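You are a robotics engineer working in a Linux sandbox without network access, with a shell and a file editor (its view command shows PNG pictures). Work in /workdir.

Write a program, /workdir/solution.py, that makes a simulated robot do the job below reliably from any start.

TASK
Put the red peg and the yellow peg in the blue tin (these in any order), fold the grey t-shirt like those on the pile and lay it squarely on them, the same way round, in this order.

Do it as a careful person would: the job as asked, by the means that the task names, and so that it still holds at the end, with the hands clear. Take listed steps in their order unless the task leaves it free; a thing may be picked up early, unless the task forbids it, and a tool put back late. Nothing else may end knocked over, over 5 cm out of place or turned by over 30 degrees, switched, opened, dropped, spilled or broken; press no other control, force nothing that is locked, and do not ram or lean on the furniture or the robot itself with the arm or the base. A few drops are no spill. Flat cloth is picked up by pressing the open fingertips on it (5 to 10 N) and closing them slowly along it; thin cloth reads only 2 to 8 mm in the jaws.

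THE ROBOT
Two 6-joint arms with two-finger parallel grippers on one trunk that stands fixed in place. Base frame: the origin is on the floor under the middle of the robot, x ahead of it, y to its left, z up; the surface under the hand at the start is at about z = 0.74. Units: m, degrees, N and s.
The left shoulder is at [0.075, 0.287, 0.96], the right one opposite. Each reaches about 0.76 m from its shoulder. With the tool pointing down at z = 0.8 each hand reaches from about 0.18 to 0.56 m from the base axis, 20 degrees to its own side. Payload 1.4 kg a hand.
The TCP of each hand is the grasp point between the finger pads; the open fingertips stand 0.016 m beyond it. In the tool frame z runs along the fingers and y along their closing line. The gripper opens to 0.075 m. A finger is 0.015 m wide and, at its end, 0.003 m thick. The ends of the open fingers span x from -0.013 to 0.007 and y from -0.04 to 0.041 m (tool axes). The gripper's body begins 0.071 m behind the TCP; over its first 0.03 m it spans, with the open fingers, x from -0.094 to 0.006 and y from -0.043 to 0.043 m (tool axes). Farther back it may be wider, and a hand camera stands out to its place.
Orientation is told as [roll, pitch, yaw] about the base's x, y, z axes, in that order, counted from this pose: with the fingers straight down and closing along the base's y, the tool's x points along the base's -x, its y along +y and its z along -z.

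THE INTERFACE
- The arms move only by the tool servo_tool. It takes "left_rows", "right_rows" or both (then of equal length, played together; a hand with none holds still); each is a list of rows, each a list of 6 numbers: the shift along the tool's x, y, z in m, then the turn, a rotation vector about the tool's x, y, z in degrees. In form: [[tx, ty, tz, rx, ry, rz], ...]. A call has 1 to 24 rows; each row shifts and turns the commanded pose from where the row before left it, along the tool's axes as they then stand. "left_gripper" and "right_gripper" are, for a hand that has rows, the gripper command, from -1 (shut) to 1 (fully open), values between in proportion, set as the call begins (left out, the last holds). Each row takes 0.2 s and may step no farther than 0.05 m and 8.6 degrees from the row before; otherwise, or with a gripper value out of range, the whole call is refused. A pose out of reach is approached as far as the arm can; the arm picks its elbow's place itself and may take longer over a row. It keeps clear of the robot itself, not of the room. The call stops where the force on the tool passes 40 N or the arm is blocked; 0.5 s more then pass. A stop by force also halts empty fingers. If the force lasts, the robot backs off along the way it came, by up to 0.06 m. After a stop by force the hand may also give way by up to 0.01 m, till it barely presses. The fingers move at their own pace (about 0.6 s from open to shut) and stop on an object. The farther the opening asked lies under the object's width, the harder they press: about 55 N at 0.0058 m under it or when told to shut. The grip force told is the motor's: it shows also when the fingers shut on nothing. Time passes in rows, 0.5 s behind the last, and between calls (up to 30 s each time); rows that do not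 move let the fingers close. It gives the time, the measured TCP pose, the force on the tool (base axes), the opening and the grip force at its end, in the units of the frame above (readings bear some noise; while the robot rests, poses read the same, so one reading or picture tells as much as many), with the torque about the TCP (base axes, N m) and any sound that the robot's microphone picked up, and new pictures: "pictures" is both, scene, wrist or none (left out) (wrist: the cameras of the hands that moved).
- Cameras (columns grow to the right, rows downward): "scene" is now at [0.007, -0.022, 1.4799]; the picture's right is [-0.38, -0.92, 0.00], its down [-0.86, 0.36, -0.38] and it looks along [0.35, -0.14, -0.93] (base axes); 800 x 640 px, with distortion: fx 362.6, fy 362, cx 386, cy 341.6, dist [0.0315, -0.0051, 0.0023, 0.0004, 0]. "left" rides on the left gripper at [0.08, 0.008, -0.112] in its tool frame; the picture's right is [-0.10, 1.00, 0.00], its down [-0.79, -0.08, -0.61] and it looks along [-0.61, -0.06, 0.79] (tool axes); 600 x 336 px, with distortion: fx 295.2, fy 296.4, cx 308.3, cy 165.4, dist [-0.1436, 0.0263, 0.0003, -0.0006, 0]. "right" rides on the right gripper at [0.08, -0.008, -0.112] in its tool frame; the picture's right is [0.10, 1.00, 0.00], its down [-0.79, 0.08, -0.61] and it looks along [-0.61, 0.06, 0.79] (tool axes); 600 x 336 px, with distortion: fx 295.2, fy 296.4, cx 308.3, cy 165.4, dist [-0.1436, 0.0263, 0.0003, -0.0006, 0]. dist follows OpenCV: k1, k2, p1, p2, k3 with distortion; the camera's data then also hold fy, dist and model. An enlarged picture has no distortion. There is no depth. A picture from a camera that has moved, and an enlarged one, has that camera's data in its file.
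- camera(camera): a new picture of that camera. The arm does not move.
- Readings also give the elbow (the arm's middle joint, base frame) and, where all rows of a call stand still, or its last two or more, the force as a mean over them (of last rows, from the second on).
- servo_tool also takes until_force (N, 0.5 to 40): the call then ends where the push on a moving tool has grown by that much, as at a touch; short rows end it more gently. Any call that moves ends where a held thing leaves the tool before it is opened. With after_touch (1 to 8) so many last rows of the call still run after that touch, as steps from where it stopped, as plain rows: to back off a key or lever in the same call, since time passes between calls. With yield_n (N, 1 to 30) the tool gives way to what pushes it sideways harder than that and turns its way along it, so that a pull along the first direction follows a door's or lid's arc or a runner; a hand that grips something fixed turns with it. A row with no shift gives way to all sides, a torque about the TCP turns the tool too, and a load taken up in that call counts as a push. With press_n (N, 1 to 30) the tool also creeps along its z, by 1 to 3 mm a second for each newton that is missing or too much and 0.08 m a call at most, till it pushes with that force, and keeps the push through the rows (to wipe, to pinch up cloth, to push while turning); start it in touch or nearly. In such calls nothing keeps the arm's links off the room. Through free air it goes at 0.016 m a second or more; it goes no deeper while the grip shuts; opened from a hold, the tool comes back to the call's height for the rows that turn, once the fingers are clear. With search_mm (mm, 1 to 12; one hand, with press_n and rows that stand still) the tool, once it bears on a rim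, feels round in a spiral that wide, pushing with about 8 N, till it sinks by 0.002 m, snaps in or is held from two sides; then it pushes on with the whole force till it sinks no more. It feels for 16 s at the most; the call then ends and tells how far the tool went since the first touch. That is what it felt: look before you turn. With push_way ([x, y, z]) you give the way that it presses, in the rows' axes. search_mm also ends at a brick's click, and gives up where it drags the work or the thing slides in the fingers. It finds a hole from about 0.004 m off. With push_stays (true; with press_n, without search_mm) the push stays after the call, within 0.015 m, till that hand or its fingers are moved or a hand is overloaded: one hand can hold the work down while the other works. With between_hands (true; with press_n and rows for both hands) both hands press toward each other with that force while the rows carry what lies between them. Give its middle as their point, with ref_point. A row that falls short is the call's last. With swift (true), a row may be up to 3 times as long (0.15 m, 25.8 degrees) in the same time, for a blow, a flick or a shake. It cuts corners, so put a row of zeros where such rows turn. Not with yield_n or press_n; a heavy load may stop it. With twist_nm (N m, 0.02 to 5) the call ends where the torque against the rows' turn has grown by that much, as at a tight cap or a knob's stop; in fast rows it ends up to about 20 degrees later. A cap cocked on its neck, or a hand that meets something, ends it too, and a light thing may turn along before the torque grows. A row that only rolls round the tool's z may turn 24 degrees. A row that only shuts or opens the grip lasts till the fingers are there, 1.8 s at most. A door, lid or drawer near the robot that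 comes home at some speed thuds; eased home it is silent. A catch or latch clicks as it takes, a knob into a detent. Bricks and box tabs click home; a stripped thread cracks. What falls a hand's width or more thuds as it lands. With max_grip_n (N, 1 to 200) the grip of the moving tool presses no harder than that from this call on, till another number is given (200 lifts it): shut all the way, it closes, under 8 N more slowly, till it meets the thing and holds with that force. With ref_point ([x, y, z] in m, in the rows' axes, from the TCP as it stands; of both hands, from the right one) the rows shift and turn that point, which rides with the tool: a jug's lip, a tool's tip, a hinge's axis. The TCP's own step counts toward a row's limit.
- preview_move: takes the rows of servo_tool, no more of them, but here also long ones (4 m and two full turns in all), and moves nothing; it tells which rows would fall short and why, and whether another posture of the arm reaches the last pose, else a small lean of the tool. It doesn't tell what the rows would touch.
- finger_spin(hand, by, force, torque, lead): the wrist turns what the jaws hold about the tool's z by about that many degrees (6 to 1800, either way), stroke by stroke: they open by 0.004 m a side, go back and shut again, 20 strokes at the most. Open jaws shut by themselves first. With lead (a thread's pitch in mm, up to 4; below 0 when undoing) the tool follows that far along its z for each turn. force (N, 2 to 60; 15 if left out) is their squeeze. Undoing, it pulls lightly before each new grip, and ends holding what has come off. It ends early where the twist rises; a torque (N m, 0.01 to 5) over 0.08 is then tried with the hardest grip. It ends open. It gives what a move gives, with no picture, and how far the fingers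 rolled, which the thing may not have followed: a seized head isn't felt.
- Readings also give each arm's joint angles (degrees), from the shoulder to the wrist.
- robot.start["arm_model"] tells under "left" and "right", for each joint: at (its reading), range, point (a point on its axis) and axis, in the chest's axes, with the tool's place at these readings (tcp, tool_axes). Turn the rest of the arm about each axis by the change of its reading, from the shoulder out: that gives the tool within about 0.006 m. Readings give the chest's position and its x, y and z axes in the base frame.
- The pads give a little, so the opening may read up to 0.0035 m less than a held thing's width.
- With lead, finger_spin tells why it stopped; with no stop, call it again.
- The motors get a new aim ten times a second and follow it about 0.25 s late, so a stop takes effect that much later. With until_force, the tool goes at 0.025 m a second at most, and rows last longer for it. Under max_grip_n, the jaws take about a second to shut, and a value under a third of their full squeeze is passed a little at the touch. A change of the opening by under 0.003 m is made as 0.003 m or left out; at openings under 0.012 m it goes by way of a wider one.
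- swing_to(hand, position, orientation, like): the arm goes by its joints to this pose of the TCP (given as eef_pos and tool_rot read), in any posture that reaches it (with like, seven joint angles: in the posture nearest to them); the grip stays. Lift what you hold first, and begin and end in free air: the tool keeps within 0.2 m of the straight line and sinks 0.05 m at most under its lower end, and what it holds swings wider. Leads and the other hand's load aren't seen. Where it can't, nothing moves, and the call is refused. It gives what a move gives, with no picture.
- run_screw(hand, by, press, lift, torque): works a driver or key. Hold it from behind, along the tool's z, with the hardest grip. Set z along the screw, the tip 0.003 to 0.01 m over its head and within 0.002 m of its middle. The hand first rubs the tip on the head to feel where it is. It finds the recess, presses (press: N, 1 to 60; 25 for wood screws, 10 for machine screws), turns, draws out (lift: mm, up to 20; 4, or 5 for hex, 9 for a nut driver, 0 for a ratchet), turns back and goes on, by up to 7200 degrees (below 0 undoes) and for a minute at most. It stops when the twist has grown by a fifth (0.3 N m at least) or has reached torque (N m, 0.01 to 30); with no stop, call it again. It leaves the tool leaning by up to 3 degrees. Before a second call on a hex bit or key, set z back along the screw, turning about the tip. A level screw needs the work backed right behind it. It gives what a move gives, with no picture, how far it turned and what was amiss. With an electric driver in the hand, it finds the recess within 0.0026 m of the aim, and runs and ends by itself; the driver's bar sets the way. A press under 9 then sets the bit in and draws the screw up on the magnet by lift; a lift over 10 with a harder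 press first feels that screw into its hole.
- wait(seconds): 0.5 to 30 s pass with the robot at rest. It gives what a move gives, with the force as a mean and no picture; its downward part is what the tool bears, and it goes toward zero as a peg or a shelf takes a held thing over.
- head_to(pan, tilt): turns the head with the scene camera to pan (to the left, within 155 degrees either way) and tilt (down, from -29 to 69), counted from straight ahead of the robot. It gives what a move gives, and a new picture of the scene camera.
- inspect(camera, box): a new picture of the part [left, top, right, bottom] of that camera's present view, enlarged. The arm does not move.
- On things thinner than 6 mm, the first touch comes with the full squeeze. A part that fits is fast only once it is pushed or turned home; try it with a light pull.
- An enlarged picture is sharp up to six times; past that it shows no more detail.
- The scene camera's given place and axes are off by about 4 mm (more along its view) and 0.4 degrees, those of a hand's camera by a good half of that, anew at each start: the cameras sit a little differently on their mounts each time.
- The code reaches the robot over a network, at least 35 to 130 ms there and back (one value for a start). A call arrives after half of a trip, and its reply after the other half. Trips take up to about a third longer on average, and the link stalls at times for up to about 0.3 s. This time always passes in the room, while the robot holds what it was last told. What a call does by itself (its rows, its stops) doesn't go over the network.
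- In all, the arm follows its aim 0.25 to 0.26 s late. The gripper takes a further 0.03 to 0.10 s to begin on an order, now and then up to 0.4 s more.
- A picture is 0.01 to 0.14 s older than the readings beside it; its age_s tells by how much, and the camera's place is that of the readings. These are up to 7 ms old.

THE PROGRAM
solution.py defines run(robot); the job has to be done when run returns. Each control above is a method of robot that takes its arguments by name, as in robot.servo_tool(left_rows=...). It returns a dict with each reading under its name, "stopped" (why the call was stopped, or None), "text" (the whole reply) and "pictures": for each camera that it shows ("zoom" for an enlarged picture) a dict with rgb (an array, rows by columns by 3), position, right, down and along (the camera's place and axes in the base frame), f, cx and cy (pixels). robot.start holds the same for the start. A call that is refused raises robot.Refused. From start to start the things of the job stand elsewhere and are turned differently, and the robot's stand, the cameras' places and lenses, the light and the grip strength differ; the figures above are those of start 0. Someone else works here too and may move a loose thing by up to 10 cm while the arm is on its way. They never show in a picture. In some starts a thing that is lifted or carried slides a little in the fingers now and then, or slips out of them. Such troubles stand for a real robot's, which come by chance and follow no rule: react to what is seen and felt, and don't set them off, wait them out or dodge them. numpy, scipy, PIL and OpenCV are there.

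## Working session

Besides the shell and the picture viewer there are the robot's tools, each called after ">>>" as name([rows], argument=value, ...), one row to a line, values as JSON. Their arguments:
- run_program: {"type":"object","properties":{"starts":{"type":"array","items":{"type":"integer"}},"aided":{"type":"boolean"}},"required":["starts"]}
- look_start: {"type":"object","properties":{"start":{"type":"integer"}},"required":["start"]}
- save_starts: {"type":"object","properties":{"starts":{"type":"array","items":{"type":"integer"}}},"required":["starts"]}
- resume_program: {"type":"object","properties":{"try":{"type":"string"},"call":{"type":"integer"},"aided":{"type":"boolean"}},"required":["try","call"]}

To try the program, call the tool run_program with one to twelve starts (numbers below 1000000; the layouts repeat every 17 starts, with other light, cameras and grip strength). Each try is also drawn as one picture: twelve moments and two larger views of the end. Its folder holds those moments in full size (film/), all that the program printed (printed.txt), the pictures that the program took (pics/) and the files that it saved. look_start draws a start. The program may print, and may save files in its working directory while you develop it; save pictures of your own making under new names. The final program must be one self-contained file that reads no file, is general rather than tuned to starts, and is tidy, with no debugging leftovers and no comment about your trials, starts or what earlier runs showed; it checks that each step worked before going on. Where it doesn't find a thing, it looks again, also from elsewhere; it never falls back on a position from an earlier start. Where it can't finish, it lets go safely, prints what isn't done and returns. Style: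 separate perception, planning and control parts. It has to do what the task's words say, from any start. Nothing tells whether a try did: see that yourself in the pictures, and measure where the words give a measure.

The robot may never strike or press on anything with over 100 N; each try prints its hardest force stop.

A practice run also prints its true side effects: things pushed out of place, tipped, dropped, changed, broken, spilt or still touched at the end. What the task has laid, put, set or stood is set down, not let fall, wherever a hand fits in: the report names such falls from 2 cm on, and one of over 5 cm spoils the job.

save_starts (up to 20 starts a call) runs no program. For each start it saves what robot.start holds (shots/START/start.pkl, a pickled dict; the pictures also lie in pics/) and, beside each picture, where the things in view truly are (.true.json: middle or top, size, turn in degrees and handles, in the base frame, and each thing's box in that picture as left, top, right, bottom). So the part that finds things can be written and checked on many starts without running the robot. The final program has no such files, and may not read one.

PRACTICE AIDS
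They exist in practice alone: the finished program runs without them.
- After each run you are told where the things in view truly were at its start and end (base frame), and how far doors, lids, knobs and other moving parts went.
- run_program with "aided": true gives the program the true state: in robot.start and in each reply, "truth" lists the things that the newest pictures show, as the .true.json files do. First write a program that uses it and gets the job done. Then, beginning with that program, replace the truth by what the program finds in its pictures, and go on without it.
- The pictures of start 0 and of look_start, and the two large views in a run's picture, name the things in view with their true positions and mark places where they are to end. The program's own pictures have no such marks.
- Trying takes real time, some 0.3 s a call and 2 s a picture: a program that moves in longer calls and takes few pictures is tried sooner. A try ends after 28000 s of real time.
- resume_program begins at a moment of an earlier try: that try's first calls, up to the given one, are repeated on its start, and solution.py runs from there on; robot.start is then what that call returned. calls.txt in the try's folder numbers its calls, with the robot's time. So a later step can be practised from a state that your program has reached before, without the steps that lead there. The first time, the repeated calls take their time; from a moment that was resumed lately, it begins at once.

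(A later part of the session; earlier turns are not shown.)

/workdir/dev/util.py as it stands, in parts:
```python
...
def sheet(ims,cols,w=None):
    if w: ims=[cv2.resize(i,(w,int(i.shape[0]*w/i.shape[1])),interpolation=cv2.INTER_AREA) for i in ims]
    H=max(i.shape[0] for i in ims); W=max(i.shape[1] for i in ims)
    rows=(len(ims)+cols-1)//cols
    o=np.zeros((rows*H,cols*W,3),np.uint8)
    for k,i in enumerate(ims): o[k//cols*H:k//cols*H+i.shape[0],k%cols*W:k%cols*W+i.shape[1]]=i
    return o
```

View /workdir/tmp/a.png

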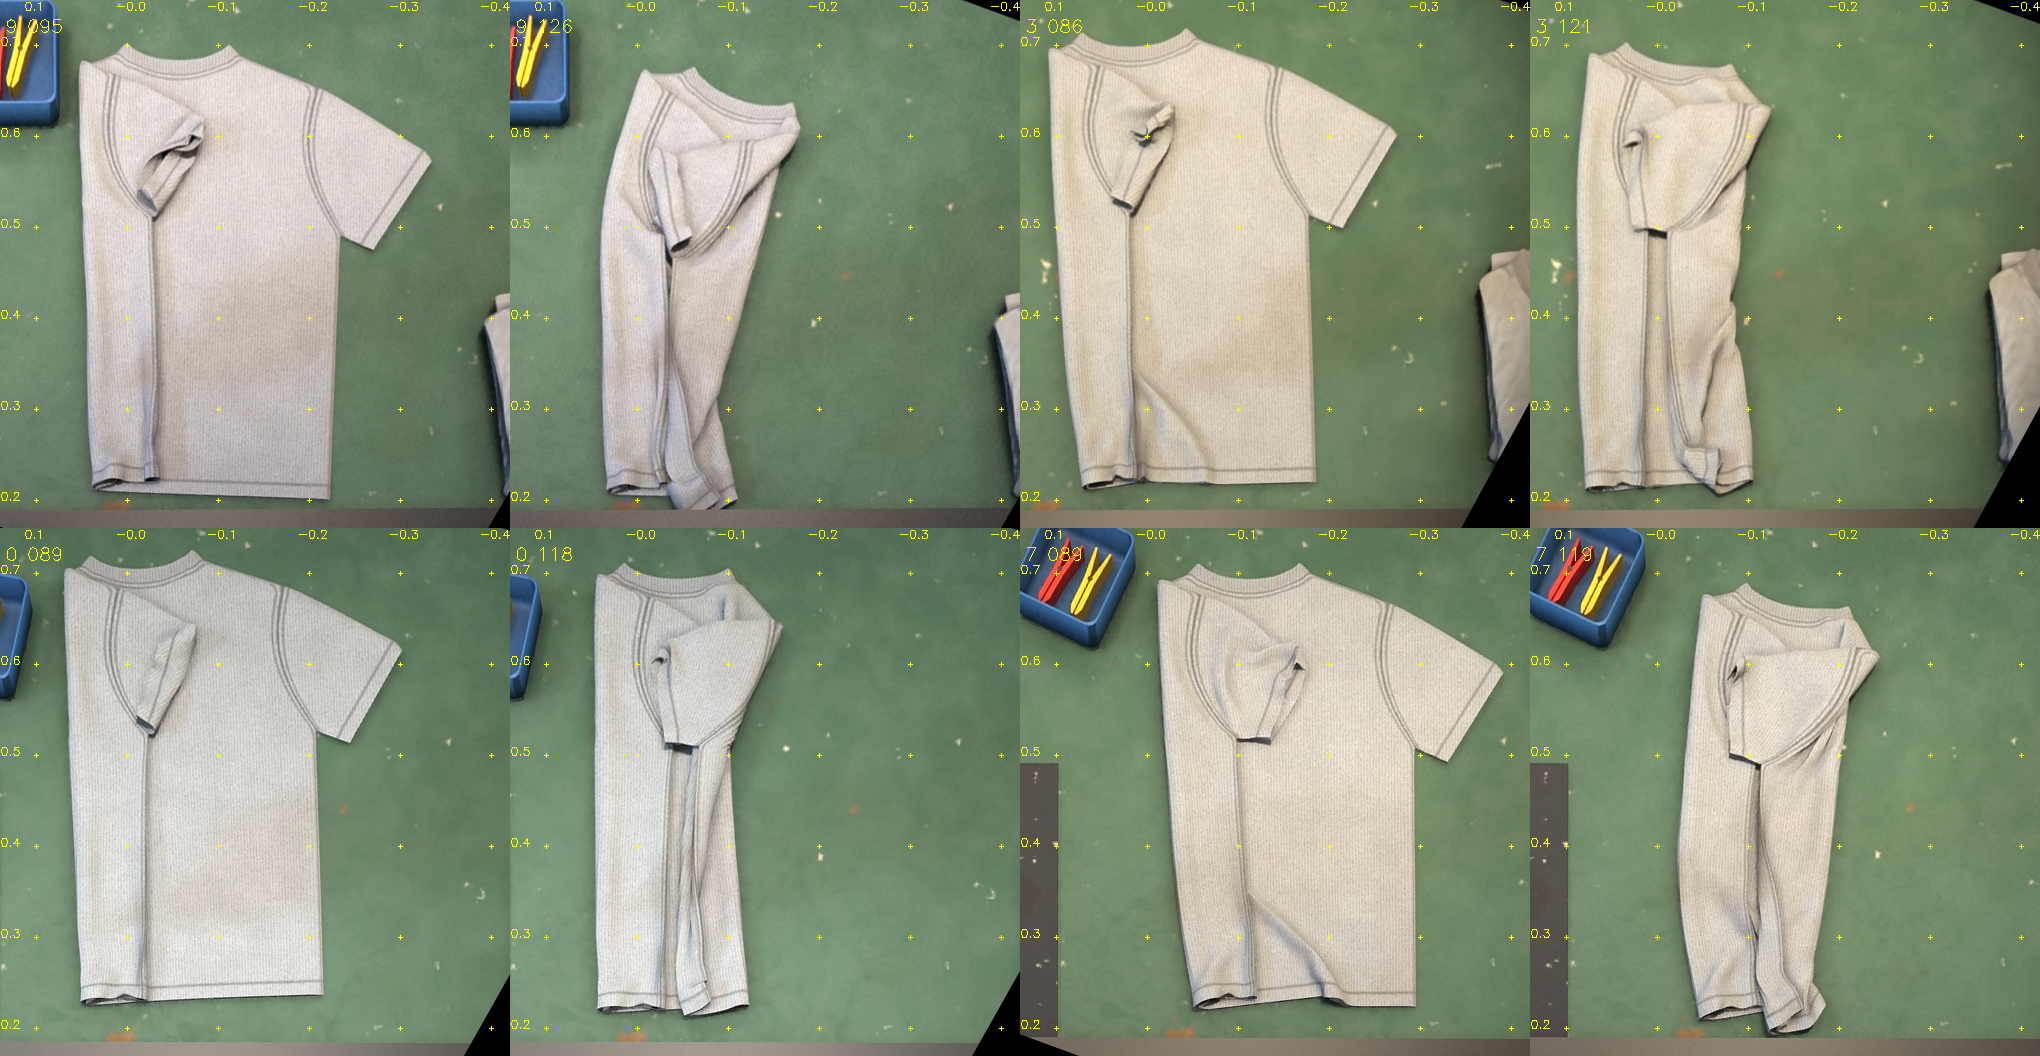

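```bash
cd /workdir && sed -n '/== 3/,/== 4/p' runs/031_start9/log.txt | cut -c1-150 | sed -n '8,36p'; sed -n '/== 3/,/== 4/p' runs/031_start0/log.txt | cut -c1-150 | sed -n '8,34p'; ls runs/031_start9/pics | sed -n '/^095/,/^126/p' | grep png | tr '\n' ' '; cat runs/031_start9/calls.txt | sed -n '95,100p' | cut -c1-300
```

```text
 79  125.2 servo l24 [ 0.231 -0.218  0.863] [-90.  25.  -0.] F[-3.  3. -0.] w40.1 g0 
 80  126.2 servo l2 [ 0.227 -0.21   0.797] [-90.  23.  -1.] F[-0. -0.  0.] w40.1 g0 
      d l[-11.   6.   6.]
 81    0.0 camer pic:left 
   > fit [ 3.  7. -7.] [1.5 1.2 1.3] 128 1.0
 82  127.4 servo l3 [ 0.23  -0.228  0.764] [-90.  25.   0.] F[-0.  2.  1.] w40.1 g0 
      d l[ 0. -6.  0.]
 83  128.4 servo l2 [ 0.229 -0.224  0.76 ] [-90.  24.  -0.] F[-0. -0.  0.] w40.1 g0 
      d l[-0. -2. -2.]
 84  129.7 servo l4 [ 0.23  -0.225  0.748] [-90.  25.   0.] F[-1.  3. 11.] w39.8 g0 P 
      d l[ 1. -3. -4.]
 85  130.7 servo l2 [ 0.23  -0.225  0.748] [-90.  24.   0.] F[-1. -0. 11.] w39.8 g0 P 
 86  132.0 servo l1 [ 0.233 -0.228  0.748] [-90.  25.   1.] F[ 1. -1. 10.] w10.6 g2 P 
 87  137.6 servo l1 [ 0.233 -0.228  0.748] [-90.  25.   1.] F[-1.  4.  7.] w3.8 g17 
 88  143.1 servo r24 [ 0.558 -0.314  0.789] [18. 20.  1.] F[-0. -0.  1.] w39.6 g0 
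      d r[-11.   3.   3.]
 89    0.0 camer pic:right 
   > fit [8. 2. 2.] [-1.1  0.4 -0.8] 120 0.28
 90  144.4 servo r3 [ 0.574 -0.318  0.763] [18. 23. -0.] F[-2.  1.  1.] w39.6 g0 
      d r[ 6. -0.  1.]
 91  145.4 servo r2 [ 0.572 -0.316  0.76 ] [18. 23. -0.] F[-1. -1.  0.] w39.6 g0 
      d r[ 4.  1. -1.]
 92  146.3 servo r2 [ 0.568 -0.317  0.759] [18. 22. -0.] F[ 2. -1. -0.] w39.6 g0 
      d r[-0. -0. -2.]
 93  147.7 servo r4 [ 0.564 -0.318  0.74 ] [18. 21.  0.] F[0. 0. 1.] w39.6 g0 P 
      d r[ -4.  -0. -10.]
 94  148.6 servo r2 [ 0.566 -0.318  0.736] [18. 22.  0.] F[-2.  0.  4.] w39.6 g0 P 
 95  149.6 servo r2 [ 0.566 -0.317  0.735] [18. 22.  0.] F[-4.  0. 10.] w39.6 g0 P 
 96  151.4 servo r1 [ 0.569 -0.314  0.735] [18. 22.  1.] F[-0. -2.  8.] w12.2 g2 P 
 73  121.9 servo l24 [ 0.257 -0.212  0.865] [-61.  29.  -1.] F[-1.  3. -1.] w40.0 g0 
 74  122.9 servo l2 [ 0.255 -0.206  0.793] [-61.  27.  -1.] F[1. 1. 0.] w40.0 g0 
      d l[-12.   1.   5.]
 75    0.0 camer pic:left 
   > fit [-2.  3. -3.] [ 2.7 -0.7 -3.5] 218 1.0
 76  124.2 servo l3 [ 0.272 -0.214  0.761] [-59.  29.  -1.] F[-1.  2. -1.] w40.0 g0 
      d l[ 2. -4.  2.]
 77  125.3 servo l2 [ 0.27  -0.212  0.758] [-60.  29.   0.] F[0. 0. 1.] w40.0 g0 
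      d l[ 1. -2.  0.]
 78  126.7 servo l4 [ 0.272 -0.215  0.747] [-59.  29.  -0.] F[-0.  2. 11.] w39.9 g0 P 
      d l[ 3. -5. -0.]
 79  127.7 servo l2 [ 0.272 -0.215  0.748] [-59.  29.  -0.] F[-1.  3. 11.] w39.9 g0 P 
 80  129.6 servo l1 [ 0.273 -0.218  0.748] [-60.  30.  -0.] F[-1.  1. 11.] w11.9 g0 P 
 81  135.2 servo l1 [ 0.273 -0.219  0.748] [-60.  30.  -0.] F[-1.  2.  8.] w3.7 g10 
 82  140.6 servo r24 [ 0.601 -0.28   0.789] [18. 20.  0.] F[0. 1. 1.] w39.5 g0 
      d r[-9.  4.  2.]
 83    0.0 camer pic:right 
   > fit [-7. -0. -3.] [ 0.7 -0.  -3.8] 124 0.93
 84  142.0 servo r3 [ 0.622 -0.283  0.758] [18. 23. -0.] F[ 1.  1. -0.] w39.5 g0 
      d r[ 5.  1. -2.]
 85  143.0 servo r2 [ 0.618 -0.284  0.754] [18. 22. -0.] F[ 4.  1. -0.] w39.5 g0 
      d r[ 1.  1. -4.]
 86  144.4 servo r4 [ 0.617 -0.284  0.741] [18. 22.  0.] F[-0.  0.  8.] w39.5 g0 P 
      d r[-1.  0. -6.]
 87  145.4 servo r2 [ 0.617 -0.284  0.741] [18. 22.  0.] F[2. 0. 8.] w39.5 g0 P 
 88  146.6 servo r1 [ 0.618 -0.282  0.741] [18. 22.  1.] F[-1. -0.  8.] w10.9 g1 P 
 89  147.6 servo r1 [ 0.619 -0.281  0.741] [18. 23.  1.] F[-3.  1.  9.] w2.3 g55 
095_zoom.png 099_left.png 109_right.png 95 149.6 s servo_tool
96 151.4 s servo_tool
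97 152.6 s servo_tool
98 158.3 s servo_tool
99 159.0 s servo_tool
100 160.0 s servo_tool
```

```bash
cd /workdir && python - <<'E'
import sys; sys.path.insert(0,'/workdir/dev')
from util import *
ims=[cv2.imread(f'/workdir/runs/031_start9/pics/{n}.png') for n in ('099_left','109_right')]
import glob
for s in (0,3,7):
    fs=sorted(glob.glob(f'/workdir/runs/031_start{s}/pics/*right.png')); print(fs[:3]); ims.append(cv2.imread(fs[1]))
fs=sorted(glob.glob('/workdir/runs/031_start9/film/*')); print(fs)
cv2.imwrite('/workdir/tmp/a.png',sheet(ims,3))
E
```

```text
['/workdir/runs/031_start0/pics/000_right.png', '/workdir/runs/031_start0/pics/060_right.png', '/workdir/runs/031_start0/pics/103_right.png']
['/workdir/runs/031_start3/pics/000_right.png', '/workdir/runs/031_start3/pics/060_right.png', '/workdir/runs/031_start3/pics/104_right.png']
['/workdir/runs/031_start7/pics/000_right.png', '/workdir/runs/031_start7/pics/061_right.png', '/workdir/runs/031_start7/pics/103_right.png']
['/workdir/runs/031_start9/film/00_0s.png', '/workdir/runs/031_start9/film/01_26s.png', '/workdir/runs/031_start9/film/02_43s.png', '/workdir/runs/031_start9/film/03_67s.png', '/workdir/runs/031_start9/film/04_91s.png', '/workdir/runs/031_start9/film/05_108s.png', '/workdir/runs/031_start9/film/06_143s.png', '/workdir/runs/031_start9/film/07_168s.png', '/workdir/runs/031_start9/film/08_215s.png', '/workdir/runs/031_start9/film/09_273s.png', '/workdir/runs/031_start9/film/10_323s.png', '/workdir/runs/031_start9/film/11_390s.png']
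```

View /workdir/tmp/a.png

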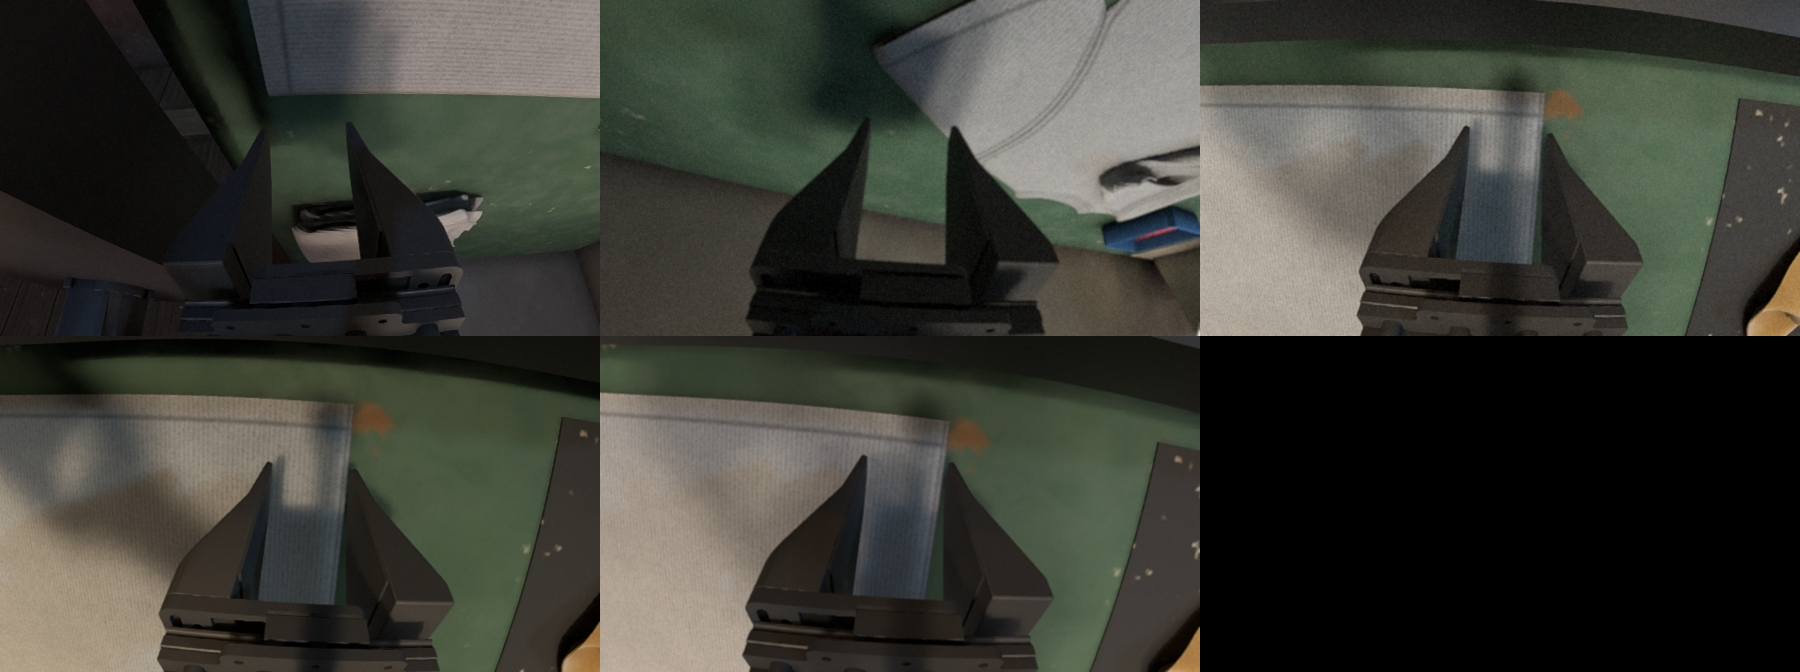

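```bash
cd /workdir && ls runs/031_start1/pics | grep left.png | tr '\n' ' '; cat dev/util.py | head -40; python - <<'E'
import sys; sys.path.insert(0,'/workdir/dev')
from util import *
fs=sorted(glob.glob('/workdir/runs/031_start1/pics/*left.png'))[1:]
cv2.imwrite('/workdir/tmp/a.png',sheet([cv2.imread(f) for f in fs],3))
E
head -27 runs/031_start1/log.txt | cut -c1-120
```

```text
000_left.png 010_left.png 018_left.png 021_left.png 038_left.png 046_left.png 049_left.png import numpy as np, cv2, pickle, json, glob
def load(png):
    d=json.load(open(png[:-4]+'.json')); d['rgb']=cv2.imread(png)[:,:,::-1].copy()
    for k in ('position','right','down','along'): d[k]=np.array(d[k])
    return d
def project(p,P):
    P=np.asarray(P,float)-p['position']
    x=P@p['right']; y=P@p['down']; z=P@p['along']
    z=np.where(z>1e-3,z,np.nan)
    x=x/z;y=y/z
    k1,k2,p1,p2,k3=p.get('dist',[0]*5) if p.get('dist') is not None else [0]*5
    r2=x*x+y*y; g=1+k1*r2+k2*r2*r2+k3*r2**3
    xd=x*g+2*p1*x*y+p2*(r2+2*x*x); yd=y*g+p1*(r2+2*y*y)+2*p2*x*y
    u=p['f']*xd+p['cx']; v=p.get('fy',p['f'])*yd+p['cy']
    bad=r2>3
    return np.stack([np.where(bad,np.nan,u),np.where(bad,np.nan,v)],-1)
def ray(p,uv):
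    K=np.array([[p['f'],0,p['cx']],[0,p.get('fy',p['f']),p['cy']],[0,0,1.]])
    n=cv2.undistortPoints(np.array(uv,float).reshape(-1,1,2),K,np.array(p.get('dist',[0]*5),float)).reshape(-1,2)
    return n[:,:1]*p['right']+n[:,1:]*p['down']+p['along']
def onplane(p,uv,z):
    d=ray(p,uv); return p['position']+d*((z-p['position'][2])/d[:,2:3])
def top(p,z=0.743,x=(0.1,0.85),y=(-0.8,0.35),res=0.00125,grid=True):
    xs=np.arange(x[1],x[0],-res); ys=np.arange(y[1],y[0],-res)
    Y,X=np.meshgrid(ys,xs)
    uv=np.nan_to_num(project(p,np.stack([X,Y,X*0+z],-1)),nan=-10).astype(np.float32)
    im=cv2.remap(p['rgb'],uv[...,0],uv[...,1],cv2.INTER_LINEAR)[:,:,::-1].copy()
    if grid:
        for gx in np.arange(np.ceil(x[0]*10)/10,x[1],0.1):
            r=int(round((x[1]-gx)/res)); cv2.putText(im,'%.1f'%gx,(0,r),0,0.4,(0,255,255),1)
            for gy in np.arange(np.ceil(y[0]*10)/10,y[1],0.1):
                c=int(round((y[1]-gy)/res)); cv2.drawMarker(im,(c,r),(0,255,255),0,5,1)
        for gy in np.arange(np.ceil(y[0]*10)/10,y[1],0.1):
            c=int(round((y[1]-gy)/res)); cv2.putText(im,'%.1f'%gy,(c-12,10),0,0.4,(0,255,255),1)
    return im
def sheet(ims,cols,w=None):
    if w: ims=[cv2.resize(i,(w,int(i.shape[0]*w/i.shape[1])),interpolation=cv2.INTER_AREA) for i in ims]
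    H=max(i.shape[0] for i in ims); W=max(i.shape[1] for i in ims)
    rows=(len(ims)+cols-1)//cols
    o=np.zeros((rows*H,cols*W,3),np.uint8)
== 0 put the red peg in the tin; after call 0; tin=None shirt=None bundle=None pile=None
  1    5.6 servo l24 [0.251 0.422 0.985] [19. 10.  0.] F[2. 1. 0.] w74.9 g0 r24 [ 0.069 -0.569  0.965] [-89.   9.  -0.] 
  2    6.4 servo l1 [0.251 0.422 0.985] [19. 10.  0.] F[1. 1. 1.] w74.9 g0 r1 [ 0.07  -0.569  0.965] [-89.   9.  -0.] F[
      d l[ 1.  2. -0.] r[-0.  1.  0.]
  3    7.6 head_ pic:scene 
      T ('grey t-shirt', [[0.234, -0.312, 0.742], [0.234, 0.052, 0.743], [0.621, 0.145, 0.743], [0.621, -0.405, 0.743]],
  4    0.0 inspe pic:zoom 
  5    0.0 inspe pic:zoom 
  6    0.0 inspe pic:zoom 
  7   12.7 servo l18 [0.325 0.11  0.793] [-35.  17.  -1.] F[1. 0. 1.] w39.9 g0 
      d l[-2. -0.  5.]
  8    0.0 camer pic:left 
  9   14.0 servo l3 [0.338 0.098 0.763] [-39.  18.   0.] F[-2.  2.  1.] w39.9 g0 
      d l[ 2. -0. -1.]
 10   15.4 servo l4 [0.338 0.097 0.745] [-41.  18.   0.] F[0. 1. 1.] w39.9 g0 P 
      d l[ 2. -2. -4.]
 11   16.5 servo l2 [0.338 0.097 0.743] [-41.  18.   0.] F[1. 1. 1.] w39.9 g0 P 
 12   17.3 servo l1 [0.339 0.097 0.744] [-41.  19.   0.] F[ 1. -1. -2.] w39.9 g0 
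      d l[ 1. -1. -3.]
 13   18.3 servo l1 [0.338 0.096 0.744] [-41.  19.   0.] F[ 2. -1.  1.] w14.8 g50 
 14   21.5 servo l12 [0.495 0.25  0.806] [-13.   6.  -1.] F[-5.  1. -0.] w14.8 g50 
      d l[ 3. -3.  1.]
 15    0.0 camer pic:left 
 16   24.6 servo l10 [0.484 0.188 0.802] [-3.  7.  0.] F[ 1.  1. -0.] w14.8 g50 
      d l[-4.  1. -4.]
 17    0.0 camer pic:left 
 18   26.8 servo l6 [0.624 0.213 0.806] [-19.  22.   1.] F[-3. -0.  1.] w14.8 g50 
```

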